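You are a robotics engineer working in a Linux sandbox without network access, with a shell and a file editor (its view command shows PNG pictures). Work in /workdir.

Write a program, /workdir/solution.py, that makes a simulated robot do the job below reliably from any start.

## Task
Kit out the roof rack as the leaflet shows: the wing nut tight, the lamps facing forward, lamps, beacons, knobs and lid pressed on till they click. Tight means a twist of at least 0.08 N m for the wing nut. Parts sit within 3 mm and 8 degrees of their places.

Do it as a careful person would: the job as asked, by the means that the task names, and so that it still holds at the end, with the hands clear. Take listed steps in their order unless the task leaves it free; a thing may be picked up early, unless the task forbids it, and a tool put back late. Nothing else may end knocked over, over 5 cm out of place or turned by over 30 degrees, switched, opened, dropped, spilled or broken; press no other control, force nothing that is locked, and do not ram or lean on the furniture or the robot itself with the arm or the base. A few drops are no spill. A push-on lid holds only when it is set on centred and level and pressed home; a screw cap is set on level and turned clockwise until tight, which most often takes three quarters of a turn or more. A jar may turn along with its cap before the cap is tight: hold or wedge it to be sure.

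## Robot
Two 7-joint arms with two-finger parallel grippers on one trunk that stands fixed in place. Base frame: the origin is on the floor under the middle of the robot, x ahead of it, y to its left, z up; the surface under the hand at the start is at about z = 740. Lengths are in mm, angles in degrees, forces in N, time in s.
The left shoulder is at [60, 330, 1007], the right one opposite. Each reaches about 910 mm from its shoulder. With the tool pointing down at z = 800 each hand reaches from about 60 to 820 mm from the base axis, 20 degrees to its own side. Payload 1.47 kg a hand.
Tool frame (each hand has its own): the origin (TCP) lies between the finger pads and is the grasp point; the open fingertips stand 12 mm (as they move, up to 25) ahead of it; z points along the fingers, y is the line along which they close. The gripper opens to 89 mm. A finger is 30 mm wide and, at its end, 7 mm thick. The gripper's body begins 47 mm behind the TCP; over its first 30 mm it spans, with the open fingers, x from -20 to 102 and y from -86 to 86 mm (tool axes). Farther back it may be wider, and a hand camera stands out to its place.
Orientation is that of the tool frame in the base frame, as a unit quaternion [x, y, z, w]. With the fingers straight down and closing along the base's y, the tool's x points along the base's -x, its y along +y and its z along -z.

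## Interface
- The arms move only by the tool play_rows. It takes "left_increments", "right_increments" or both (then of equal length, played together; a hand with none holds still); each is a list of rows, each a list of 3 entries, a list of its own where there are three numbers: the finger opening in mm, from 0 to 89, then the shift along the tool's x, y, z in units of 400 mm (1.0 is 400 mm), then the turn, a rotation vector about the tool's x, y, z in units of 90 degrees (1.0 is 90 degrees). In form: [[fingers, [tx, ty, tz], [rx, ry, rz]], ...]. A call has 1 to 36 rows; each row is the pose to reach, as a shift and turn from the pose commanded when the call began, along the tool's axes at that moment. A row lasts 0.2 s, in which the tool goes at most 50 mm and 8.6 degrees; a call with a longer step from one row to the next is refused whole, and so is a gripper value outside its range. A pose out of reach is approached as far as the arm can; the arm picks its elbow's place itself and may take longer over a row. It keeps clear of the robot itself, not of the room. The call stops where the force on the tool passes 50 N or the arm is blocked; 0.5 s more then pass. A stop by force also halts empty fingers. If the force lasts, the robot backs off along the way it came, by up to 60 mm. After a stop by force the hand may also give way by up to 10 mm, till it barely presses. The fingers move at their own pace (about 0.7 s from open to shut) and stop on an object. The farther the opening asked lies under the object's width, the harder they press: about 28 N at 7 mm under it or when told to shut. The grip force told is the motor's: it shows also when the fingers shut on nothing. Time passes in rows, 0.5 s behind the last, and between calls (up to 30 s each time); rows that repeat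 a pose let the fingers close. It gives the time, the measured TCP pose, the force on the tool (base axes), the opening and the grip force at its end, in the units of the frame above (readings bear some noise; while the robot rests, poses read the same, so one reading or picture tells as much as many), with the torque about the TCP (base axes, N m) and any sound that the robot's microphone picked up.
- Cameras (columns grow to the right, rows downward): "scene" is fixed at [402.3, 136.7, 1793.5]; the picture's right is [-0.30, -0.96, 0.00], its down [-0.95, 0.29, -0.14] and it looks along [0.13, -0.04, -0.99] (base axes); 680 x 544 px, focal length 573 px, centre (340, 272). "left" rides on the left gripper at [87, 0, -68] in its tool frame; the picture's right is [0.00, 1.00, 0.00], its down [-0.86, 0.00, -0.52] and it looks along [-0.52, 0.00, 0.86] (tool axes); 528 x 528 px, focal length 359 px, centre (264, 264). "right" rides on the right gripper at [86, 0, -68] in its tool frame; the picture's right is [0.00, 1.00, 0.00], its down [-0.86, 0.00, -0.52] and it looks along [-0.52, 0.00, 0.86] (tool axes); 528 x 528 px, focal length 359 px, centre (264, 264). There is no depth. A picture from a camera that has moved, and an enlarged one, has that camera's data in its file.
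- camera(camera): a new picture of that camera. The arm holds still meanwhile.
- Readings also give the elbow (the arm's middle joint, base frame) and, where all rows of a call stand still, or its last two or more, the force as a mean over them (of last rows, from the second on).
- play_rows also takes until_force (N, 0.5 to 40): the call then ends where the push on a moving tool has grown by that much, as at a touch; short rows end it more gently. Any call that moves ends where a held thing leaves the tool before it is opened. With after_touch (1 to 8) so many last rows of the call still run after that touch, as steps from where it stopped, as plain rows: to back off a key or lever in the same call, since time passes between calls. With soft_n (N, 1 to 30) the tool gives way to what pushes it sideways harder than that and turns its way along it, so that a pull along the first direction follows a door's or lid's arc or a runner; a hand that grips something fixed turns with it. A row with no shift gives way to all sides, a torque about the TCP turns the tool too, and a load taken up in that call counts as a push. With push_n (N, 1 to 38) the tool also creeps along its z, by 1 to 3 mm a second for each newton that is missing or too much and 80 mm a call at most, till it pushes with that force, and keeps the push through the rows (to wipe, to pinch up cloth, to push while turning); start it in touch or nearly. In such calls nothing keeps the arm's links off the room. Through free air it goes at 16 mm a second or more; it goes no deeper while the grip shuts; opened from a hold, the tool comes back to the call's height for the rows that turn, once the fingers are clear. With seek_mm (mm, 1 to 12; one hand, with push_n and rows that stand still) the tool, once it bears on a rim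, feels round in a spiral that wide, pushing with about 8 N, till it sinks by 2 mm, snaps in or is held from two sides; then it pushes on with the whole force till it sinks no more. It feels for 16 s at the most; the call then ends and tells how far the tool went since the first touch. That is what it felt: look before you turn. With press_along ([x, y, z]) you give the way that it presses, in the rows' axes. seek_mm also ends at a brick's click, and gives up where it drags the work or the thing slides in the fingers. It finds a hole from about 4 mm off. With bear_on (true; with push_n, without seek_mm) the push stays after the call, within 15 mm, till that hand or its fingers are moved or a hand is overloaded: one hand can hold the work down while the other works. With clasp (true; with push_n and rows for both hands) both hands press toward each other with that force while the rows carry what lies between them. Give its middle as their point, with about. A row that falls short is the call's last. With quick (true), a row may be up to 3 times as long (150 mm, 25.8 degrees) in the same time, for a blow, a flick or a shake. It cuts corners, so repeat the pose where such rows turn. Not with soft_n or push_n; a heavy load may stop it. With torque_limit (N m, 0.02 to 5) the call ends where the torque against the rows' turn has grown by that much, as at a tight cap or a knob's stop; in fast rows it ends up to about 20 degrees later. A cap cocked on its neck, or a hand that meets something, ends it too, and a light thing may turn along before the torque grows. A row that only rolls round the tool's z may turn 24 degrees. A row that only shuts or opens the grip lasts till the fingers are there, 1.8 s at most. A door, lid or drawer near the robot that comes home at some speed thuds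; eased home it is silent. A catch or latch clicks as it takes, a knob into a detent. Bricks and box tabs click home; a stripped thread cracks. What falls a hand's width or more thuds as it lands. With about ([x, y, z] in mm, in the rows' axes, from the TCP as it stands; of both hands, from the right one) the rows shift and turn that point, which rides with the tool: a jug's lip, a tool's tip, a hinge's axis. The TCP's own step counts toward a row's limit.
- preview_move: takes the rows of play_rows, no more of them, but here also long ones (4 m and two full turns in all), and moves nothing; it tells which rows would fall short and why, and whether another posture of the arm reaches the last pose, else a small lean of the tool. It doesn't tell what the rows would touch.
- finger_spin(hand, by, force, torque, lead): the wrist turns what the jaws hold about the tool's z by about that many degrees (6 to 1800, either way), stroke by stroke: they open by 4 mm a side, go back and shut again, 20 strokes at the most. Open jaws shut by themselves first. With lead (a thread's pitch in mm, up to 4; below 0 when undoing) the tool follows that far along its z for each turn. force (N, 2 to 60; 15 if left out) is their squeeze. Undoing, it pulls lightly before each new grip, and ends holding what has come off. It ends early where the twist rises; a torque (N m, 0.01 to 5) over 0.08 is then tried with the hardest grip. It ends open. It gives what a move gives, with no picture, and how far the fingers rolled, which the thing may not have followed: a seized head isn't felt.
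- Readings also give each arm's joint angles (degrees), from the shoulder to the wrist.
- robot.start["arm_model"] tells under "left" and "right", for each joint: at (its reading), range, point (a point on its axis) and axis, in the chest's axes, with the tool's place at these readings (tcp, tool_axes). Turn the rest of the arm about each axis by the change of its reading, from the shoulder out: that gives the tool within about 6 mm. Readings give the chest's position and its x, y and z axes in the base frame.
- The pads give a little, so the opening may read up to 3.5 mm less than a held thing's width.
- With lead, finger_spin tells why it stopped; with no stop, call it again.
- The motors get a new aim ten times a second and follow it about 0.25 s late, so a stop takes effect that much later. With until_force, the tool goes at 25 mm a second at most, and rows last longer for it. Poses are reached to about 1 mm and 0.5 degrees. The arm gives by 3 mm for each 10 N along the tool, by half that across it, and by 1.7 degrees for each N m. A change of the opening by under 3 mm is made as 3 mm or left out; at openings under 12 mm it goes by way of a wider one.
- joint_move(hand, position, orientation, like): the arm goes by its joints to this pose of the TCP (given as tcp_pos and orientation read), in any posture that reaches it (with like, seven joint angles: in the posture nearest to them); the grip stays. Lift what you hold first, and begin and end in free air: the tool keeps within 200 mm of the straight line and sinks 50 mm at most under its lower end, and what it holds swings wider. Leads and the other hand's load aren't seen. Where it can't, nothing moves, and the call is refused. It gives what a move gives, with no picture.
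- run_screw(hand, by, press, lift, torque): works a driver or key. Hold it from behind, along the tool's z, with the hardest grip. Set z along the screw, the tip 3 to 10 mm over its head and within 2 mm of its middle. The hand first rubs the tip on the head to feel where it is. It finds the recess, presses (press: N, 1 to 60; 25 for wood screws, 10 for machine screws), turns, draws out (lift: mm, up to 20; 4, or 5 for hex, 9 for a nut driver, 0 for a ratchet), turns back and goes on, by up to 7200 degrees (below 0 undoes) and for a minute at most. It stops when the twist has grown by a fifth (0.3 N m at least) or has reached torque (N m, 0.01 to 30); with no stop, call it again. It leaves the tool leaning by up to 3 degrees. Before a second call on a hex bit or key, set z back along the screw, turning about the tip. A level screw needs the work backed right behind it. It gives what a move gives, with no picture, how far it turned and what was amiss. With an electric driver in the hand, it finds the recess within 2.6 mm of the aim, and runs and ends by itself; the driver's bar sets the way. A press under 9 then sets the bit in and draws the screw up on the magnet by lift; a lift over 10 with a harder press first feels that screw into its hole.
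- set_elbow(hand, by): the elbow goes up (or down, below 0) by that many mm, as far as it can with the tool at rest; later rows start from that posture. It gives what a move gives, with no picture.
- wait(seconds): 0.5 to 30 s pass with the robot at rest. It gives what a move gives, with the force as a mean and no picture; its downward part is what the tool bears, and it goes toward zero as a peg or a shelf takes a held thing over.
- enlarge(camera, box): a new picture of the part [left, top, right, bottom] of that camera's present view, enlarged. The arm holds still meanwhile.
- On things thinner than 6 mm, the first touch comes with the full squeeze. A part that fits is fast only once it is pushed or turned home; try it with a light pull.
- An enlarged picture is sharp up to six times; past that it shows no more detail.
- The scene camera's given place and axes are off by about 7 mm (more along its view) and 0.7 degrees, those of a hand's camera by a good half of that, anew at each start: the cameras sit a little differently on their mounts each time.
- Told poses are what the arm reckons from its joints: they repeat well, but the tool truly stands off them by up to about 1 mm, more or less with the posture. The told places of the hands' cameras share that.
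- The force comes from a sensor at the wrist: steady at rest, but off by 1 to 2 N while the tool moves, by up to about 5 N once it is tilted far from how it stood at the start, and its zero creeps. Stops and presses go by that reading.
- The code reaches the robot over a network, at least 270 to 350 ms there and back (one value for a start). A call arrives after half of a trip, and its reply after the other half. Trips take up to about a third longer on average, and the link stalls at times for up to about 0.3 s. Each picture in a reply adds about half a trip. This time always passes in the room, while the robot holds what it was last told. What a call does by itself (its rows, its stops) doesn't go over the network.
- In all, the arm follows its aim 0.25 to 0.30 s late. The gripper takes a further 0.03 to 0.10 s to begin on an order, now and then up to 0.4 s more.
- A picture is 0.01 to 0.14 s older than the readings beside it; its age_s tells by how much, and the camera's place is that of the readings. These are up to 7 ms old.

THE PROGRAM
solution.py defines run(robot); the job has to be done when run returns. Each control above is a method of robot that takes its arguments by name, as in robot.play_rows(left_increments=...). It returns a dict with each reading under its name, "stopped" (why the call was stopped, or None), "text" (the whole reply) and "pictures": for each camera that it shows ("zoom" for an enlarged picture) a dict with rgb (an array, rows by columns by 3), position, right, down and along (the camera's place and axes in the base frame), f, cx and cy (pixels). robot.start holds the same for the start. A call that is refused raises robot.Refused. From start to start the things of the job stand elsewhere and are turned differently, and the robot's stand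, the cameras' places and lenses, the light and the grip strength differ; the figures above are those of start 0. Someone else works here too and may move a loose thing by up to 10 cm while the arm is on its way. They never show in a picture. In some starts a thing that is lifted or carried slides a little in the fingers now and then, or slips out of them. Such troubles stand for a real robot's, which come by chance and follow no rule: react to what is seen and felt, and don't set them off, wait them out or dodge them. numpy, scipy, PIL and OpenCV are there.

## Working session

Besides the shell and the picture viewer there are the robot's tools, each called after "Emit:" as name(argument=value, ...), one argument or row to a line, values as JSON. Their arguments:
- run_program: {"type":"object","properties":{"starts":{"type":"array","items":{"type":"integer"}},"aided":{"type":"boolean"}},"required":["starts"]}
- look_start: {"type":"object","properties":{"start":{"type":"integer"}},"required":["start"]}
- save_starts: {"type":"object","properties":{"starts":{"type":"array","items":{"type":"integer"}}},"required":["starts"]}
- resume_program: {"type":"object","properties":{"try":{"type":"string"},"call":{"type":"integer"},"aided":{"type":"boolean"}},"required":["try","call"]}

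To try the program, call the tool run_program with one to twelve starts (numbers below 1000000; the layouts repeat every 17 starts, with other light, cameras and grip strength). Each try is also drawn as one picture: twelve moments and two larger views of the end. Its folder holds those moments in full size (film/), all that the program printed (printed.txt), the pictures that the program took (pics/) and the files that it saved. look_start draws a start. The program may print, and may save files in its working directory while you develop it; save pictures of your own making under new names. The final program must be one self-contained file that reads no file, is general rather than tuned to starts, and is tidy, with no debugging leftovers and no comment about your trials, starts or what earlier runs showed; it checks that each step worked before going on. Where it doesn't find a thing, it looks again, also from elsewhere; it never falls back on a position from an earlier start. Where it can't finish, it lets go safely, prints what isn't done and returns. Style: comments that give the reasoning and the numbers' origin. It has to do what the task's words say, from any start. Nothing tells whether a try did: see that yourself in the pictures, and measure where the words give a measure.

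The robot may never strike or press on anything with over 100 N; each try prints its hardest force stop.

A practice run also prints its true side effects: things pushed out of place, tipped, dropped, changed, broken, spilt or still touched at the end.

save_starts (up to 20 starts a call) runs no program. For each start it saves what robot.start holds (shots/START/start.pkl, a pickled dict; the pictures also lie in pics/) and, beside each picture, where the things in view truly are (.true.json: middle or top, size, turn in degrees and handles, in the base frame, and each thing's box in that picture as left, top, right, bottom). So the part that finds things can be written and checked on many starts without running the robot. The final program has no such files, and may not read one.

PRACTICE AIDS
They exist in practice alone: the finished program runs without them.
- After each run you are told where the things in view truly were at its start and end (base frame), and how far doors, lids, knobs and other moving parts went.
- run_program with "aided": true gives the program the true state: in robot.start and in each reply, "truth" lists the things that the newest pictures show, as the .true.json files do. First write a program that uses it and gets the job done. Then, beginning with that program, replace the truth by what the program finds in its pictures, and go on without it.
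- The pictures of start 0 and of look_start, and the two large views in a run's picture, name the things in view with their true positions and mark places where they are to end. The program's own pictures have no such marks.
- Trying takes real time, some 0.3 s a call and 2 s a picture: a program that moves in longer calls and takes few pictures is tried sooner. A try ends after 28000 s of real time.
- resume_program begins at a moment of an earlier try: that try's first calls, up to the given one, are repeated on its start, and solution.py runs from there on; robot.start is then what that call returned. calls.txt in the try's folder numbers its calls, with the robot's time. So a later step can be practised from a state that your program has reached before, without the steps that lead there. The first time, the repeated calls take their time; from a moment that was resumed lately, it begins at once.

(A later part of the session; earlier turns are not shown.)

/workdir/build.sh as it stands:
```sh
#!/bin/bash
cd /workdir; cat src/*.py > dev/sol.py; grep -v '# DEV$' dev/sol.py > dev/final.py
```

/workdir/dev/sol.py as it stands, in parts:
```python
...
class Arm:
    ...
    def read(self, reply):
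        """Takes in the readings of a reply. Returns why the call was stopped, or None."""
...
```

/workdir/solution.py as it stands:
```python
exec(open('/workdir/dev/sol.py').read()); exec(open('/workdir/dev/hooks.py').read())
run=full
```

```bash
cd /workdir && cat src/i_job.py
```

```text
# ---------------------------------------------------------------------------------------------
# The job.
# ---------------------------------------------------------------------------------------------

# A step of the leaflet: the part, its place on the rack (x and y, height, yaw), how it is made
# fast, and at what heights over that place it meets its pin or frame and comes to rest by itself.
Step = collections.namedtuple('Step', 'kind at height yaw fixing lead rest')
LADDER_PLACE = tuple(np.mean(LADDER_PINS, 0))
STEPS = ([Step(WHEEL, STUD, 0, 0, None, 41, 0), Step(NUT, STUD, 30, 0, 'screw', 11, 5.6),
          Step(LADDER, LADDER_PLACE, 7, 0, None, 20, 0), Step(LADDER, LADDER_PLACE, 13, 0, None, 14, 0)]
         + [Step(KNOB, at, 19, 0, 'press', 8, 2) for at in LADDER_PINS]
         + [Step(BEACON, at, 13, 0, 'press', 6.3, 2) for at in POSTS]
         + [Step(COOLER, COOLER_FRAME, 0, 90, None, 6.2, 0), Step(LID, COOLER_FRAME, 22, 90, 'press', 4, 1),
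            Step(EXTINGUISHER, SMALL_RING, 0, -90, None, 9, 0), Step(BOTTLE, BIG_RING, 0, 0, None, 9, 0)]
         + [Step(can, at, 0, -90, None, 7, 0) for can, at in zip(CANS, CAN_FRAMES)]
         + [Step(LAMP, at, BAR, 0, 'press', 7.2, 2) for at in LAMP_PINS])


def place_of(step):
    return shift(*step.at, step.height) @ turn(Z, step.yaw)


def bears(lower, upper):
    """Whether the part of one step lies under that of another."""
    return lower.height < upper.height and np.linalg.norm(np.subtract(lower.at, upper.at)) < lower.kind.shape.radius


# A fit that fails on a poor picture costs one attempt, like any other trouble.
TROUBLES = Stuck, ValueError, IndexError, QhullError, cv2.error


class Job:
    def __init__(self, robot):
        self.eyes = Eyes(robot)
        self.arms = self.eyes.arms
        self.shunned = []    # tool poses at which something went wrong
        self.done = {}       # the part that was used for each step
        self.moves = 0       # how often a hand has set out to take a part

    @property
    def scene(self):
        return self.eyes.scene

    @staticmethod
    def way_out(tool, width, part, T):
        """How far the hand has to back off till its fingers are 10 mm over the part."""
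        tips = moved(tool, hand_points(width, min(width + PICK_PLAY, 89))[0])
        return moved(T, part.kind.shape.corners)[:, 2].max() - tips[:, 2].min() + 10

    def take(self, part, move, may_turn=False):
        """Takes a part, after a last look from right above it."""
        arm, tool = move.arm, move.start @ move.grip
        self.moves += 1
        least = min(hold.width for hold in part.kind.holds) if may_turn else move.width
        way = self.way_out(tool, move.width, part, move.start)
        self.eyes.travel(arm, backed_off(tool, way + 10), 89)
        view = arm.picture(moved(move.start, part.kind.shape.corners), 8)
        found = Finder(self.scene, part, [view], part.middle, least=0).confirm(move.start)
        show('hover', part, [view], found, move.start)  # DEV
        if found is None:
            raise Stuck(f'the {part.kind.name} is no longer where it was')
        tool = found.pose @ move.grip
        # The fingers take 0.7 s to come in, so four rows pass before the hand goes down.
        over = backed_off(tool, way)
        arm.play([*paced(np.array([arm.tool, over]), 5), *[over] * 3], move.width + PICK_PLAY)
        stopped = arm.move(tool, 5, until_force=6)
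        if not stopped:
            arm.grip(least - 8)
        # The opening may read 3.5 mm less than the width of what is held.
        if stopped or not least - 4 < arm.gap < move.width + 2.5:
            self.shunned.append((arm.side, tool))
            arm.grip(move.width + PICK_PLAY)
            arm.move(backed_off(tool, way), 8)
            raise Stuck(f'the {part.kind.name} did not come between the fingers')
        part.left_at, part.pose, part.fast, part.pressed = part.middle, None, False, 0
        # The pads centre and square the part, but leave it where it is along them.
        held = inverse(move.grip)
        held[[0, 2], 3] += moved(inverse(arm.tool), tool[:3, 3])[[0, 2]]
        arm.load = Load(part, held, move.width, tool)
        arm.move(backed_off(tool, way), 8)

    def let_go(self, arm, play):
        """Opens the fingers by that much and backs off."""
        (part, held, width, _), arm.load = arm.load, None
        part.pose = arm.tool @ held
        arm.grip(width + play)
        arm.move(backed_off(arm.tool, self.way_out(arm.tool, width, part, part.pose)), 8)

    def look_in_hand(self, arm):
        """Looks how the load sits in the fingers. Returns its pose."""
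        part, held, _, taken = arm.load
        view = arm.picture(moved(arm.tool @ held, part.kind.shape.corners), 12)
        finder = Finder(self.scene, part, [view], moved(view.tool @ held, part.kind.shape.middle), least=0)
        found = finder.in_hand(view.tool, held, -taken[2, :3])
        show('held', part, [view], found, view.tool @ held)  # DEV
        arm.load = arm.load._replace(held=inverse(view.tool) @ found.pose)
        return found.pose

    def set_down(self, arm, end):
        """Puts the load down on the board."""
        self.eyes.travel(arm, raised(end @ inverse(arm.load.held), 25))
        self.look_in_hand(arm)
        tool = end @ inverse(arm.load.held)
        if not arm.sink(raised(tool, 6), 5, 4):
            arm.sink(raised(tool, -8), 1, 2.5)
        note('set down', (arm.tool - tool)[:3, 3])  # DEV
        self.let_go(arm, PICK_PLAY)

    def mount(self, arm, place, step):
        """Puts the load in its place, given in the rack's frame, and makes it fast."""
        part = arm.load.part
        self.eyes.travel(arm, raised(self.scene.rack @ place @ inverse(arm.load.held), step.lead + 12))
        self.look_in_hand(arm)
        end = level_pose(self.eyes.glance(arm) @ place)
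        checkpoint(self)  # DEV

        def caught():
            """Whether the part still stands on the pin or rim; its chamfer takes up 1 mm."""
            note('high', six(inverse(end) @ arm.tool @ arm.load.held))  # DEV
            return (arm.tool @ arm.load.held - end)[2, 3] > min((step.lead - 1 + step.rest) / 2, step.rest + 5)

        tool, arm.sounds = end @ inverse(arm.load.held), []
        # The joints have some play, so the aim is corrected twice more on the way down to the pin.
        for height in step.lead + 7, step.lead + 2.5, -6:
            if arm.sink(raised(tool, height), 2, 4):
                break
        for newtons in 6, 10:
            if caught():
                arm.push(newtons)
        if caught():
            self.look_in_hand(arm)
        if caught():
            arm.push(9, 2, seek_mm=2)
        if caught():
            raise Stuck(f'the {part.kind.name} did not find its place')
        part.fast = arm.clicked()
        note('mounted', part.kind.name, part.fast)  # DEV
        self.let_go(arm, RELEASE_PLAY)
        # The parts click at about 15 N, and at that they would slide in the fingers.
        if step.fixing == 'press' and not part.fast:
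            self.press(part)

    def over(self, part, height, gaps, sweep=0):
        """The arm and the tool pose that bring the fingertips to that height on a part's axis, as
        upright as may be, with room to roll the hand clockwise by the sweep. A hand that need not
        roll may lean farther, and then sets its lowest edge there."""
        room, spot, options = Room(self.scene, part), moved(part.pose, height * Z), []
        rolls = np.array([turn(Z, roll) for roll in np.linspace(0, sweep, sweep // 20 + 1)])
        tips = np.vstack([moved(T, FINGER.points) for T in finger_poses(gaps[0])])
        leans = np.repeat((0, 3, 6, 9, 12) if sweep else (0, 4, 9, 14, 19, 24, 29, 34), 12)
        for arm in self.arms:
            tools = []
            for lean, yaw in zip(leans, itertools.cycle(range(0, 360, 30))):
                R = turn(np.cross(spot - arm.chain.shoulder, Z), lean) @ turn(Z, yaw_of(self.scene.rack) + yaw) @ DOWN
                touching = moved(R, fingertip(gaps[0]) * Z) if sweep else lowest(moved(R, tips), 1)
                tools.append(shift(spot - touching) @ R @ rolls)
            flat, shape = np.concatenate(tools), (len(tools), len(rolls))
            prices = (arm.chain.strain(flat, room) + room.crowding(flat, *gaps)).reshape(shape).mean(1)
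            wound = np.abs(np.diff(arm.chain.solve(flat)[0][:, 6].reshape(shape))).max(1, initial=0) > 1
            prices = np.where(wound, np.inf, prices + leans + (arm is not self.eyes.working))
            options.append((prices.min(), arm, tools[prices.argmin()][0]))
        price, arm, tool = min(options, key=lambda option: option[0])
        if not np.isfinite(price):
            raise Stuck(f'no hand reaches the top of the {part.kind.name}')
        return arm, tool

    @staticmethod
    def tighten(arm, idle):
        """Rolls on by small steps till the wrist bears 0.18 N m more than when idle, and eases off.
        Returns the twist that was there. The task asks for 0.08 N m; the loose rack stays put to 0.3."""
        for _ in range(20):
            arm.play([arm.tool @ turn(Z, 1.2)] * 3)
            note('  twist', arm.torque[2] - idle)  # DEV
            if arm.torque[2] - idle > 0.18:
                break
        borne = arm.torque[2]
        arm.play([arm.tool @ turn(Z, -7)] * 3)
        return borne - arm.torque[2]

    def screw(self, part):
        """Turns the nut by its wings, which stand loosely between the fingertips: that forgives a
        hand that is off the stud's axis or leans. The thread is 6 turns long, with a pitch of 1 mm."""
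        slot, clear = 9, 42
        # The hub is 8.3 mm high and the wings 15.7.
        arm, start = self.over(part, 10.3, (slot, clear), 178)
        roll = (yaw_of(start @ DOWN) - yaw_of(part.pose)) % 180
        self.eyes.travel(arm, raised(start @ turn(Z, roll), 25), clear)
        start = self.eyes.glance(arm, part) @ inverse(self.scene.rack) @ start
        seated = self.scene.rack[2, 3] + WHEEL.height + 10.3 + fingertip(slot)
        for _ in range(20):
            if arm.sink(start @ turn(Z, roll), 5, 5):
                raise Stuck('the fingers met something beside the wing nut')
            idle = arm.torque[2]
            arm.grip(slot)
            stopped = arm.play([start @ turn(Z, r) for r in np.linspace(roll, 180, 24)[1:]], torque_limit=0.15)
            if stopped:
                twist = self.tighten(arm, idle)
                note('twist', twist)  # DEV
                part.fast = twist > 0.12
            arm.grip(clear)
            if stopped:
                break
            arm.play([arm.tool @ turn(Z, -r) for r in np.linspace(0, 178, 9)[1:]])
            start, roll = raised(start, -0.5 * (180 - roll) / 180 * (start[2, 3] > seated)), 0
        arm.move(raised(arm.tool, 25), 8)

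    def press(self, part):
        """Presses a part home with the shut fingertips, harder and harder till it clicks. Push fits
        need 30 N at most, so one that twice bears 36 N in silence has clicked before."""
        arm, tool = self.over(part, part.kind.height, (0, 0))
        self.eyes.travel(arm, raised(tool, 15), 0)
        arm.sounds = []
        # If it is felt over 3 mm too soon, it does not stand as it should.
        if not arm.sink(raised(tool, 4), 4, 4) and arm.sink(raised(tool, -7), 2, 4) and (arm.tool - tool)[2, 3] < 3:
            for newtons in 12, 18, 26, 36:
                if not arm.clicked():
                    arm.push(newtons)
            arm.push(1)
            part.pressed += 1
        part.fast = arm.clicked() or part.pressed > 1
        note('pressed', part.fast, part.pressed, (arm.tool - tool)[:3, 3], angle_between(tool[:3, 2], -Z))  # DEV
        arm.move(raised(tool, 20), 8)

    def height_on_place(self, part, step):
        """How high a part stands over its place, or None unless it is square on its pin or frame."""
        goal = self.scene.rack @ place_of(step)
        off = min((inverse(goal) @ T for T in alike(part.kind, part.pose)), key=lambda T: np.linalg.norm(rotation_vector(T)))
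        note('home?', part.kind.name, six(off))  # DEV
        turned = angle_between(off[:3, 2], Z) if part.kind.fold == 0 or part.kind is NUT else np.linalg.norm(rotation_vector(off))
        return off[2, 3] if np.hypot(*off[:2, 3]) < 2.5 and turned < 6 else None

    def shift_aside(self, part, move):
        self.take(part, move, may_turn=True)
        self.set_down(move.arm, move.end)

    def shove(self, part, arm, start, end):
        self.eyes.travel(arm, raised(start, part.top - self.scene.table + 15), 0)
        if not arm.move(start, 4, until_force=4):
            arm.move(end, 2, until_force=6)
            # The fingers start 6 mm short of the part.
            way = (arm.tool - start)[:3, 3] * [1, 1, 0]
            part.pose = shift(way - 6 * unit(way)) @ part.pose
        arm.move(raised(arm.tool, 40), 8)

    def make_room(self, spot, part):
        """Takes the loose part that lies nearest to a spot away, if it is within a hand's breadth."""
        near = [(np.linalg.norm((other.middle - spot)[:2]), other) for other in self.scene.others(part) if other.place is None]
        for distance, other in sorted(near, key=lambda pair: pair[0]):
            if distance < 90:
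                self.eyes.locate(other)
                move = Planner(self.scene, self.arms, other, self.shunned, cornered=True).shift_aside()
                if move:
                    return self.shift_aside(other, move)
        raise Stuck(f'no room can be made for the {part.kind.name}')

    def free(self, part):
        """Gets a part out of a corner: by a pinch, by a push, or by taking its neighbour away."""
        planner = Planner(self.scene, self.arms, part, self.shunned, cornered=True)
        move = planner.shift_aside()
        shove = None if move and move.price < 26 else planner.best_shove()
        note('free', part.kind.name, move and (move.price, move.width), shove and shove[0])  # DEV
        if shove and (not move or shove[0] < move.price):
            self.shove(part, *shove[1:])
        elif move:
            self.shift_aside(part, move)
        else:
            self.make_room(part.middle, part)

    def advance(self, part, step):
        """Makes the next move of a loose part toward its place."""
        for other in self.scene.others(part):
            if other.doubted:
                with contextlib.suppress(Stuck):
                    self.eyes.locate(other)
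        rack, planner = self.scene.rack, Planner(self.scene, self.arms, part, self.shunned)
        if not planner.reaches(rack @ place_of(step)):
            return self.make_room((rack @ place_of(step))[:3, 3], part)
        move, last = planner.plan(rack @ place_of(step))
        note('move', part.kind.name, move.arm.side, move.price, move.width, last, six(move.start @ move.grip), six(move.end @ move.grip))  # DEV
        self.take(part, move)
        if last:
            self.mount(move.arm, inverse(rack) @ move.end, step)
        else:
            self.set_down(move.arm, move.end)

    def work_on(self, part, step):
        """Looks at a part and does what it needs next. Returns whether the step is done."""
        if self.scene.rack_doubted:
            self.eyes.find_rack_again()
        self.eyes.locate(part)
        height = self.height_on_place(part, step)
        if part.fast and height is None:
            # What has been made fast is only taken off again if a second look agrees.
            self.eyes.locate(part)
            height = self.height_on_place(part, step)
        if height is not None and height < 2.5 and (part.fast or not step.fixing):
            part.place = place_of(step) @ turn(Z, (part.kind is NUT) * yaw_of(inverse(self.scene.rack) @ part.pose))
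            return True
        if height is not None and height < step.lead - 2 and step.fixing:
            self.screw(part) if step.fixing == 'screw' else self.press(part)
        else:
            self.advance(part, step)
        return False

    def recover(self):
        """Puts down what a hand still holds, where it was taken or else on a free spot, and lifts the hand."""
        arm = self.eyes.working
        for way in 'back', 'aside', 'straight down':
            if arm.load:
                with contextlib.suppress(Stuck):
                    part, held, _, goal = arm.load
                    arm.move(raised(arm.tool, 45), 8)
                    if way == 'aside':
                        spots = Planner(self.scene, self.arms, part, self.shunned).spots()
                        goal = shift((spots[arm is self.arms[1]] - goal[:3, 3]) * [1, 1, 0]) @ goal
                    if way != 'straight down':
                        self.eyes.travel(arm, raised(goal, 40))
                    arm.move(raised(arm.tool, self.scene.table - arm.tool[2, 3]), 2, until_force=3)
                    self.let_go(arm, PICK_PLAY)
        with contextlib.suppress(Stuck):
            arm.move(raised(arm.tool, 30), 10)

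    def do(self, step):
        """Does one step. Of like parts the farthest goes first, since the rack grows higher."""
        first = self.done.pop(step, None)
        loose = sorted((part for part in self.scene.parts if part.kind is step.kind and part not in self.done.values()),
                       key=lambda part: (part is not first, 0 if part.pose is None else -part.middle[0]))
        cornered, troubles = [], 0
        for _ in range(16):
            part = loose[0]
            part.place = None
            try:
                checkpoint(self)  # DEV
                if part in cornered:
                    cornered.remove(part)
                    self.free(part)
                elif self.work_on(part, step):
                    self.done[step] = part
                    return
            except Cornered:
                note('cornered')  # DEV
                # Another of its kind may lie better, and taking that one may make room.
                cornered.append(part)
                loose.append(loose.pop(0))
            except TROUBLES as trouble:
                print(f'Trouble with the {part.kind.name}: {trouble}.')
                troubled(trouble)  # DEV
                self.recover()
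                troubles += 1 + 2 * isinstance(trouble, Lost)
                if troubles > 5:
                    return

    def inspect(self):
        """Looks the rack over from two sides. Returns the steps whose parts no longer show in their
        places. A part that another one holds down is vouched for by that one."""
        views, doubtful = [], []
        for _ in range(2):
            arm = self.eyes.go_and_see(self.scene.rack[:3, 3], 330, seen_from=views)
            self.eyes.glance(arm)
            views.append(arm.picture(moved(self.scene.rack, DECK), 20))
        for step, part in self.done.items():
            if not any(bears(step, other) for other in self.done):
                found = Finder(self.scene, part, views, part.middle, least=0).follow(part.pose)
                show('inspect', part, views, found, part.pose)  # DEV
                if credit(found) < LIKELY or np.linalg.norm(moved(found.pose, part.kind.shape.middle) - part.middle) > 2.5:
                    doubtful.append(step)
        return doubtful

    def do_all(self):
        """Goes through the leaflet. Then goes twice more over what is missing or has been upset."""
        for again in range(3):
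            doubtful = []
            with contextlib.suppress(*TROUBLES):
                doubtful = self.inspect() if again else []
            steps = [step for step in STEPS if step in doubtful or step not in self.done]
            moves = self.moves
            for step in steps:
                if all(other in self.done for other in STEPS if bears(other, step)):
                    note('=== STEP', STEPS.index(step), step.kind.name)  # DEV
                    self.do(step)
            if self.moves == moves and len(self.done) == len(STEPS):
                return


def run(robot):
    job = Job(robot)
    JOB[0] = job  # DEV
    for _ in range(3):
        try:
            job.eyes.survey()
        except TROUBLES as trouble:
            print(f'Trouble with the first look round: {trouble}.')
            troubled(trouble)  # DEV
        else:
            job.do_all()
            break
    job.eyes.stand_clear()
    missing = [step.kind.name for step in STEPS if step not in job.done]
    print('Not done: ' + ', '.join(missing) + '.' if missing else 'The rack is kitted out.')
```

```bash
cd /workdir && ./build.sh && python -c "import ast;ast.parse(open('dev/sol.py').read());ast.parse(open('dev/final.py').read())" && cat dev/hooks.py && nproc && free -g
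```

```text
# dev hooks, exec'd into the solution's namespace by solution.py
import pickle, sys, os, time, re
np.set_printoptions(precision=2,suppress=True,linewidth=200)
LOGF=None; CALLS=[0]; NV=[0]; T0=time.time(); NOW=[0]
def six(T): return np.r_[T[:3,3],rotation_vector(T)]
def tidy(x):
    return round(float(x),2) if isinstance(x,(float,np.floating)) else type(x)(map(tidy,x)) if type(x) in (tuple,list) else x
def note(*a):
    global LOGF
    if LOGF is None: LOGF=open('log.txt','a',buffering=1)
    print(f'#{CALLS[0]} t{NOW[0]:.0f} r{time.time()-T0:.0f}/{time.process_time():.0f}',*map(tidy,a),file=LOGF)
def trace(arm,reply):
    NOW[0]=reply['t']
    extra=[l for l in reply['text'].split('\n') if l and not re.match(r"\s*(left_|right_|chest|t: |left joints|right joints|stopped)",l)]
    note('   .',arm.side[0],arm.tool[:3,3].round(1),'tilt',(arm.tool[:2,2]*57.3).round(1),'gap',arm.gap,reply[arm.side+'_gripper_force'],*(['J',np.degrees(arm.joints).round().astype(int)] if VERBOSE else []),'F',arm.force,'M',np.round(arm.torque,3).tolist(),(reply['stopped'] or '').split('; the commanded')[0],' / '.join(extra)[:400])
def keep(arm,view,picture):
    NV[0]+=1; view.n=NV[0]; view.call=CALLS[0]
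    os.makedirs('v',exist_ok=True)
    meta={k:v for k,v in picture.items() if k!='rgb'}
    pickle.dump(dict(meta=meta,png=cv2.imencode('.png',picture['rgb'])[1],gap=arm.gap,side=arm.side,mount=arm.lens.mount,grey=arm.lens.grey,offset=arm.lens.offset,truth=TRUTH[0],load=arm.load and (JOB[0].scene.parts.index(arm.load[0]),*arm.load[1:]),state=JOB[0].scene and scene_state(JOB[0].scene)),open(f'v/{CALLS[0]:04d}.pkl','wb'))
TRUTH=[None]; VERBOSE=False
def overlay(view,items,gamma=.6):
    im=(255*(view.rgb[...,::-1]/255.)**gamma).astype('u1').copy()
    for shape,T,c in items:
        C=inverse(view.pose)@T
        for u,v in view.project(moved(C,shape.points[shape.showing(inverse(C)[:3,3])]))-.5:
            if abs(u)<5000 and abs(v)<5000: cv2.circle(im,(int(u*16),int(v*16)),24,c,-1,cv2.LINE_AA,4)
    return im
def show(tag,part,views,found,before=None):
    os.makedirs('o',exist_ok=True); sh=part.kind.shape
    d=''
    if found is not None and before is not None:
        ax=pose(views[0].tool[:3,:3] if tag=='held' else np.eye(3),moved(before,sh.middle)); d=six(inverse(ax)@found.pose@inverse(before)@ax)
    tr=''
    if found is not None and TRUTH[0]:
        t=min(TRUTH[0],key=lambda t:np.linalg.norm(moved(found.pose,sh.middle)-t.get('centre',[0,0,0]))); tr=(t['name'],(moved(found.pose,sh.middle)-t['centre']).round(1).tolist(),t.get('tilt'),t.get('yaw'))
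    note(tag,part.kind.name,[v.call for v in views],'none' if found is None else f'{moved(found.pose,sh.middle)} tilt {angle_between(found.pose[:3,2],Z):.1f} yaw {np.degrees(np.arctan2(found.pose[1,0],found.pose[0,0])):.0f} c{found.colour:.2f} e{found.edges:.2f}',d,tr)
    for v in views:
        im=cv2.resize(overlay(v,([(sh,before,(0,0,255))] if before is not None else [])+([(sh,found.pose,(0,255,0))] if found is not None else [])),(352,352),interpolation=cv2.INTER_AREA)
        cv2.putText(im,f'{v.call} {tag}',(4,16),0,.55,(255,255,0),2); cv2.imwrite(f'o/{v.call:04d}_{tag}.jpg',im)
    sc=JOB[0].scene if JOB[0] else None
    if sc: pickle.dump(dict(tag=tag,part=sc.parts.index(part),views=[v.call for v in views],before=before,found=found and tuple(found),state=scene_state(sc)),open(f'v/{CALLS[0]:04d}_{tag}.pkl','wb'))
JOB=[None]
def scene_state(sc): return dict(rack=sc.rack,station=sc.station,leaflet=sc.leaflet,parts=[{k:v for k,v in p.__dict__.items() if k!='kind'} for p in sc.parts])
def scene_from(st):
    sc=Scene(st.get('station',st['rack']),None); sc.leaflet=st['leaflet']
    for p,d in zip(sc.parts,st['parts']): p.__dict__.update(d)
    sc.move_rack(st['rack'])
    return sc
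class Proxy:
    def __init__(s,r): s._r=r; s.start=r.start; s.Refused=r.Refused
    def __getattr__(s,n):
        f=getattr(s._r,n)
        def g(**k):
            CALLS[0]+=1
            r=f(**k)
            if r.get('truth'): TRUTH[0]=r['truth']
            return r
        return g
def checkpoint(job,name=None):
    sc=job.scene; name=name or str(CALLS[0])
    if not os.path.exists('cp_start.pkl'): pickle.dump(START[0],open('cp_start.pkl','wb'))
    st=dict(calls=CALLS[0],done={STEPS.index(k):sc.parts.index(p) for k,p in job.done.items()},scene=scene_state(sc),working=job.arms.index(job.eyes.working),
        arms=[dict({k:v for k,v in a.__dict__.items() if k not in('robot','chain','lens','load','heard')},mount=a.lens.mount,grey=a.lens.grey,offset=a.lens.offset,load=a.load and (sc.parts.index(a.load[0]),*a.load[1:])) for a in job.arms])
    pickle.dump(st,open(f'cp_{name}.pkl','wb'))
START=[None]
def begin(robot,cp=None):
    r=Proxy(robot)
    if cp is None:
        START[0]={k:v for k,v in robot.start.items()}; job=Job(r)
    else:
        st=pickle.load(open(cp,'rb')); st['start']=st.get('start') or pickle.load(open(os.path.dirname(cp)+'/cp_start.pkl','rb')); CALLS[0]=st['calls']; r.start=START[0]=st['start']; job=Job(r)
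        job.eyes.scene=scene_from(st['scene']); job.eyes.working=job.arms[st['working']]; job.done={STEPS[k]:job.scene.parts[p] for k,p in st.get('done',{}).items()}
        for a,d in zip(job.arms,st['arms']):
            a.lens.mount,a.lens.grey,a.lens.offset,l=d.pop('mount'),d.pop('grey'),d.pop('offset',np.zeros(3)),d.pop('load'); a.__dict__.update(d); a.load=l and Load(job.scene.parts[l[0]],*l[1:])
    JOB[0]=job
    return job
def troubled(t):
    import traceback
    note('TROUBLE',t if isinstance(t,Stuck) else 'CRASH '+traceback.format_exc())
def steps(job,ks):
    for k in ks: note('=== STEP',k,STEPS[k].kind.name); job.do(STEPS[k])
    checkpoint(job)
def full(robot,run=globals().get('run')):
    START[0]=dict(robot.start); run(Proxy(robot)); note('=== END',len(JOB[0].done)); checkpoint(JOB[0],'end')
2
               total        used        free      shared  buff/cache   available
Mem:               3           0           3           0           0           3
Swap:              0           0           0
```

Emit:
run_program(
  starts=[119,122,123,126],
  aided=true,
)

```text
start 119: the program ran to its end; ended at 1913 s after 920 calls; force stops 0; side effects: none; picture: runs/028_start119/film.png
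truly, at the start (base frame, mm): model jerry can middle [422.0, -47.0, 763.0], turned 66.0 degrees; model jerry can middle [532.0, -260.0, 763.0], turned -6.0 degrees; model jerry can middle [589.0, -71.0, 772.0], turned 72.0 degrees; model cooler middle [736.0, 189.0, 762.0], turned -156.0 degrees; model gas bottle middle [688.0, -161.0, 772.0], turned 32.0 degrees; model fire extinguisher middle [786.0, 24.0, 763.0], turned -174.0 degrees; spare wheel middle [780.0, 351.0, 762.0], turned -158.0 degrees; sand ladder middle [547.0, 345.0, 762.0], turned -90.0 degrees; sand ladder middle [547.0, 283.0, 762.0], turned -90.0 degrees; cooler lid middle [698.0, -84.0, 755.0], turned -47.0 degrees; wing nut middle [464.0, 354.0, 755.0], turned 106.0 degrees; ladder knob middle [415.0, 66.0, 746.0], turned 115.0 degrees; ladder knob middle [499.0, 231.0, 755.0], turned 27.0 degrees; beacon middle [468.0, -67.0, 757.0], turned -149.0 degrees; beacon middle [453.0, 267.0, 757.0], turned -132.0 degrees; spot lamp middle [432.0, -100.0, 748.0], turned -164.0 degrees
truly, at the end (base frame, mm): model jerry can middle [528.0, 120.0, 792.0], turned -90.0 degrees; model jerry can middle [528.0, 70.0, 792.0], turned -90.0 degrees; model jerry can middle [529.0, 20.0, 792.0], turned -90.0 degrees; model cooler middle [581.0, 112.0, 782.0], turned 90.0 degrees; model gas bottle middle [582.0, 52.0, 792.0], turned 26.0 degrees; model fire extinguisher middle [582.0, 12.0, 792.0], turned -89.0 degrees; spare wheel middle [672.0, 98.0, 784.0], turned 97.0 degrees; sand ladder middle [667.0, 19.0, 780.0], turned -90.0 degrees; sand ladder middle [666.0, 19.0, 786.0], turned -90.0 degrees; cooler lid middle [581.0, 112.0, 797.0], turned -90.0 degrees; wing nut middle [672.0, 97.0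, 807.0], turned 0.0 degrees; ladder knob middle [703.0, 19.0, 796.0], turned -152.0 degrees; ladder knob middle [631.0, 18.0, 796.0], turned -67.0 degrees; beacon middle [732.0, 139.0, 794.0], turned -107.0 degrees; beacon middle [732.0, 3.0, 794.0], turned 129.0 degrees; spot lamp middle [486.0, 13.0, 799.0], turned -90.0 degrees
Trouble with the wing nut: the wing nut is no longer where it was.
The rack is kitted out.

start 122: the program ran to its end; ended at 2157 s after 980 calls; force stops 0; side effects: none; picture: runs/028_start122/film.png
truly, at the start (base frame, mm): model jerry can middle [612.0, 109.0, 772.0], turned 158.0 degrees; model jerry can middle [397.0, -189.0, 772.0], turned -170.0 degrees; model jerry can middle [468.0, -355.0, 767.0], turned -107.0 degrees; model cooler middle [580.0, -202.0, 762.0], turned -24.0 degrees; model gas bottle middle [709.0, -208.0, 772.0], turned -95.0 degrees; model fire extinguisher middle [478.0, -264.0, 772.0], turned -164.0 degrees; spare wheel middle [654.0, 288.0, 762.0], turned -159.0 degrees; sand ladder middle [497.0, 245.0, 762.0], turned -90.0 degrees; sand ladder middle [497.0, 183.0, 762.0], turned -90.0 degrees; cooler lid middle [387.0, -298.0, 753.0], turned 70.0 degrees; wing nut middle [729.0, -37.0, 751.0], turned 153.0 degrees; ladder knob middle [747.0, 21.0, 746.0], turned 93.0 degrees; ladder knob middle [522.0, 148.0, 755.0], turned -90.0 degrees; beacon middle [583.0, 167.0, 757.0], turned 87.0 degrees; beacon middle [447.0, 291.0, 748.0], turned -10.0 degrees; spot lamp middle [371.0, 46.0, 748.0], turned 163.0 degrees
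truly, at the end (base frame, mm): model jerry can middle [477.0, 20.0, 792.0], turned -91.0 degrees; model jerry can middle [476.0, -29.0, 792.0], turned -91.0 degrees; model jerry can middle [476.0, -80.0, 792.0], turned -91.0 degrees; model cooler middle [531.0, 12.0, 782.0], turned -91.0 degrees; model gas bottle middle [530.0, -49.0, 792.0], turned -164.0 degrees; model fire extinguisher middle [530.0, -88.0, 792.0], turned -91.0 degrees; spare wheel middle [621.0, -5.0, 784.0], turned 171.0 degrees; sand ladder middle [615.0, -83.0, 780.0], turned -91.0 degrees; sand ladder middle [616.0, -83.0, 786.0], turned -90.0 degrees; cooler lid middle [531.0, 12.0, 797.0], turned -91.0 degrees; wing nut middle [621.0, -4.0, 807.0], turned 180.0 degrees; ladder knob middle [579.0, -83.0, 796.0], turned 111.0 degrees; ladder knob middle [651.0, -83.0, 796.0], turned 45.0 degrees; beacon middle [681.0, 36.0, 794.0], turned 13.0 degrees; beacon middle [680.0, -100.0, 794.0], turned 153.0 degrees; spot lamp middle [434.0, -86.0, 799.0], turned -90.0 degrees
Trouble with the wing nut: the wing nut did not come between the fingers.
Trouble with the wing nut: the wing nut did not come between the fingers.
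The rack is kitted out.

start 123: the program ran to its end; ended at 3479 s after 1558 calls; force stops 0; side effects: none; picture: runs/028_start123/film.png
truly, at the start (base frame, mm): model jerry can middle [500.0, -205.0, 772.0], turned -153.0 degrees; model jerry can middle [853.0, -76.0, 757.0], turned 157.0 degrees; model jerry can middle [731.0, -147.0, 772.0], turned 78.0 degrees; model cooler middle [482.0, 39.0, 760.0], turned 156.0 degrees; model gas bottle middle [693.0, -304.0, 772.0], turned -166.0 degrees; model fire extinguisher middle [877.0, -286.0, 763.0], turned 62.0 degrees; spare wheel middle [767.0, 284.0, 762.0], turned 16.0 degrees; sand ladder middle [597.0, 245.0, 762.0], turned -90.0 degrees; sand ladder middle [597.0, 183.0, 762.0], turned -90.0 degrees; cooler lid middle [595.0, -272.0, 755.0], turned -157.0 degrees; wing nut middle [829.0, 192.0, 749.0], turned -85.0 degrees; ladder knob middle [525.0, 293.0, 746.0], turned -65.0 degrees; ladder knob middle [744.0, 90.0, 755.0], turned 109.0 degrees; beacon middle [850.0, 19.0, 748.0], turned -100.0 degrees; beacon middle [509.0, -154.0, 757.0], turned -54.0 degrees; spot lamp middle [622.0, -364.0, 748.0], turned 123.0 degrees
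truly, at the end (base frame, mm): model jerry can middle [573.0, 20.0, 792.0], turned -89.0 degrees; model jerry can middle [574.0, -30.0, 792.0], turned -89.0 degrees; model jerry can middle [575.0, -80.0, 792.0], turned -89.0 degrees; model cooler middle [627.0, 12.0, 782.0], turned -89.0 degrees; model gas bottle middle [629.0, -47.0, 792.0], turned -157.0 degrees; model fire extinguisher middle [629.0, -87.0, 792.0], turned -89.0 degrees; spare wheel middle [717.0, 0.0, 784.0], turned -88.0 degrees; sand ladder middle [713.0, -79.0, 786.0], turned 91.0 degrees; sand ladder middle [714.0, -79.0, 780.0], turned -89.0 degrees; cooler lid middle [627.0, 12.0, 797.0], turned 91.0 degrees; wing nut middle [717.0, 0.0, 807.0], turned 1.0 degrees; ladder knob middle [750.0, -79.0, 795.0], turned -130.0 degrees; ladder knob middle [678.0, -80.0, 796.0], turned 98.0 degrees; beacon middle [779.0, -94.0, 794.0], turned -175.0 degrees; beacon middle [777.0, 42.0, 794.0], turned 64.0 degrees; spot lamp middle [622.0, -364.0, 748.0], turned 123.0 degrees
: out of reach.
Trouble with the lamp: the right arm did not get there: out of reach.
Trouble with the lamp: the right arm did not get there: out of reach.
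Trouble with the lamp: the right arm did not get there: out of reach.
Trouble with the lamp: the right arm did not get there: out of reach.
Trouble with the lamp: the right arm did not get there: out of reach.
Trouble with the lamp: the right arm did not get there: out of reach.
Trouble with the lamp: the right arm did not get there: out of reach.
Trouble with the lamp: the right arm did not get there: out of reach.
Trouble with the lamp: the right arm did not get there: out of reach.
Trouble with the lamp: the right arm did not get there: out of reach.
Trouble with the lamp: the right arm did not get there: out of reach.
Trouble with the lamp: the right arm did not get there: out of reach.
Trouble with the lamp: the right arm did not get there: out of reach.
Trouble with the lamp: the right arm did not get there: out of reach.
Trouble with the lamp: the right arm did not get there: out of reach.
Trouble with the lamp: the right arm did not get there: out of reach.
Trouble with the lamp: the right arm did not get there: out of reach.
Trouble with the lamp: the right arm did not get there: out of reach.
Trouble with the lamp: the right arm did not get there: out of reach.
Trouble with the lamp: the right arm did not get there: out of reach.
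Trouble with the lamp: the right arm did not get there: out of reach.
Trouble with the lamp: the right arm did not get there: out of reach.
Trouble with the lamp: the right arm did not get there: out of reach.
Trouble with the lamp: the right arm did not get there: out of reach.
Trouble with the lamp: the right arm did not get there: out of reach.
Trouble with the lamp: the right arm did not get there: out of reach.
Trouble with the lamp: the right arm did not get there: out of reach.
Trouble with the lamp: the right arm did not get there: out of reach.
Trouble with the lamp: the right arm did not get there: out of reach.
Trouble with the lamp: the right arm did not get there: out of reach.
Trouble with the lamp: the right arm did not get there: out of reach.
Trouble with the lamp: the right arm did not get there: out of reach.
Trouble with the lamp: the right arm did not get there: out of reach.
Trouble with the lamp: the right arm did not get there: out of reach.
Trouble with the lamp: the right arm did not get there: out of reach.
Not done: lamp, lamp, lamp, lamp.

start 126: the program ran to its end; ended at 2028 s after 912 calls; force stops 0; side effects: none; picture: runs/028_start126/film.png
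truly, at the start (base frame, mm): model jerry can middle [660.0, 12.0, 772.0], turned -84.0 degrees; model jerry can middle [492.0, -315.0, 772.0], turned -169.0 degrees; model jerry can middle [368.0, -233.0, 763.0], turned 119.0 degrees; model cooler middle [732.0, -307.0, 760.0], turned -49.0 degrees; model gas bottle middle [713.0, 21.0, 772.0], turned 77.0 degrees; model fire extinguisher middle [472.0, -406.0, 772.0], turned 154.0 degrees; spare wheel middle [637.0, 170.0, 764.0], turned -9.0 degrees; sand ladder middle [497.0, 145.0, 762.0], turned -90.0 degrees; sand ladder middle [497.0, 83.0, 762.0], turned -90.0 degrees; cooler lid middle [549.0, -374.0, 755.0], turned 33.0 degrees; wing nut middle [623.0, 53.0, 755.0], turned -48.0 degrees; ladder knob middle [373.0, -73.0, 746.0], turned 153.0 degrees; ladder knob middle [497.0, -8.0, 755.0], turned 60.0 degrees; beacon middle [490.0, 193.0, 748.0], turned -7.0 degrees; beacon middle [406.0, -182.0, 757.0], turned -162.0 degrees; spot lamp middle [576.0, -457.0, 748.0], turned 159.0 degrees
truly, at the end (base frame, mm): model jerry can middle [478.0, -80.0, 792.0], turned -91.0 degrees; model jerry can middle [478.0, -130.0, 792.0], turned -90.0 degrees; model jerry can middle [478.0, -179.0, 792.0], turned -90.0 degrees; model cooler middle [532.0, -88.0, 782.0], turned 90.0 degrees; model gas bottle middle [532.0, -148.0, 792.0], turned -33.0 degrees; model fire extinguisher middle [532.0, -187.0, 792.0], turned -90.0 degrees; spare wheel middle [622.0, -103.0, 784.0], turned 31.0 degrees; sand ladder middle [618.0, -181.0, 780.0], turned 90.0 degrees; sand ladder middle [618.0, -181.0, 786.0], turned 90.0 degrees; cooler lid middle [532.0, -88.0, 797.0], turned -90.0 degrees; wing nut middle [622.0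, -103.0, 807.0], turned 180.0 degrees; ladder knob middle [653.0, -182.0, 796.0], turned 29.0 degrees; ladder knob middle [581.0, -182.0, 796.0], turned -105.0 degrees; beacon middle [682.0, -62.0, 794.0], turned 141.0 degrees; beacon middle [682.0, -198.0, 794.0], turned 9.0 degrees; spot lamp middle [436.0, -187.0, 799.0], turned -91.0 degrees
The rack is kitted out.
```

```bash
cd /workdir && export OMP_NUM_THREADS=1 OPENBLAS_NUM_THREADS=1 && python dev/summ.py 028 | cut -c1-900; grep -n "TROUBLE" runs/028_start123/log.txt | head -8 | cut -c1-250
```

```text
028_start119 pre: 0whe:M(-1) 1nut:m<#79 the wing nut is no longer where it was>mmM(5)T0.22 2lad:M(1) 3lad:M(1) 4kno:M(2)P 5kno:m59mM(6)(7)(1)P 6bea:mM(2)P 7bea:mM(4)(1)P 8coo:M(-1) 9lid:M(1)P 10ext:M(6)(-2) 11bot:M(-1) 12can:M(-0) 13can:M(5)(-1) 14can:M(5)(-1) 15lam:mmM(6)(1)P 16lam:mM(6)(3)P 17lam:mM(2)P 18lam:m47mM(6)(2)P 15lam: END19 t1913
028_start122 pre: 0whe:M<#87 UNWIND [ 136.2>(-1) 1nut:<#109 cornered><#109 free wing nut>m57<#127 the wing nut did not come between the fi>m66<#142 the wing nut did not come between the fi><#149 cornered><#149 free wing nut>mM(5)T0.2 2lad:M(1) 3lad:M(1) 4kno:M(8)(3)P 5kno:M(7)(4)P 6bea:mM(5)(1)P 7bea:m<#461 UNWIND [ 118.7>mM(6)(1)C 8coo:M(-0) 9lid:mM(1)P 10ext:M(-1) 11bot:M(-1) 12can:M(-0) 13can:M(-1) 14can:mM(6)(2) 15lam:mmM(2)P 16lam:mM(6)(2)P 17lam:mM(6)(2)P 18lam:mmM(2)P END19 t2157
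028_start123 pre: 0whe:M(39)(20)(-1) 1nut:<#84 cornered><#84 free wing nut><#93 cornered><#93 free wing nut><#102 cornered><#102 free wing nut>m53mM(6)T0.2 2lad:M(19)(-0) 3lad:mM(1) 4kno:M(6)(2)P 5kno:M(7)(7)(2)p#407P 6bea:<#436 cornered>m47mM(5)(1)P 7bea:<#512 cornered><#512 free beacon (2>mM(7)(7)(7)(8)(1)CM(1)p#600M(1)p#628P 8coo:mM(-1) 9lid:M<#702 UNWIND [ 133.3>(1)P 10ext:mM(-1) 11bot:M(-1) 12can:M(-0) 13can:<#818 cornered><#818 free green can>mM(-1) 14can:M(-1) 15lam:m<#902 UNWIND [ 53.5><#905 the right arm did not get there: out of >m<#911 UNWIND [12.9 4><#914 the right arm did not get there: out of >m<#920 UNWIND [13.2 4><#923 the right arm did not get there: out of >m<#929 UNWIND [12.9 4><#932 the right arm did not get there: out of >m<#938 UNWIND [12.6 4><#941 the right arm did not get there: out of >m<#947 UNWIND [12.7 4><#950 the right arm did not get there: out of > 16lam:m<
028_start126 pre: 0whe:M(-2) 1nut:mM(6)T0.21 2lad:M(1) 3lad:M(1) 4kno:M(2)P 5kno:M(2)P 6bea:mmM(2)P 7bea:mM(1)P 8coo:mM(0) 9lid:M(1)P<#508 UNWIND [ 158.> 10ext:M(-1) 11bot:M(-1) 12can:M(5)(-1) 13can:M(-1) 14can:M(-0) 15lam:mmM(6)(2)P 16lam:mm<#741 UNWIND [-77.8>M(6)(3)P 17lam:mmM(2)P 18lam:mM(6)(2)P END19 t2028
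1086:#905 t2017 r2596/263 TROUBLE the right arm did not get there: out of reach
1098:#914 t2036 r2618/267 TROUBLE the right arm did not get there: out of reach
1110:#923 t2056 r2641/270 TROUBLE the right arm did not get there: out of reach
1122:#932 t2076 r2666/274 TROUBLE the right arm did not get there: out of reach
1134:#941 t2097 r2690/278 TROUBLE the right arm did not get there: out of reach
1146:#950 t2117 r2717/282 TROUBLE the right arm did not get there: out of reach
1159:#959 t2138 r2742/286 TROUBLE the right arm did not get there: out of reach
1171:#968 t2159 r2768/289 TROUBLE the right arm did not get there: out of reach
```

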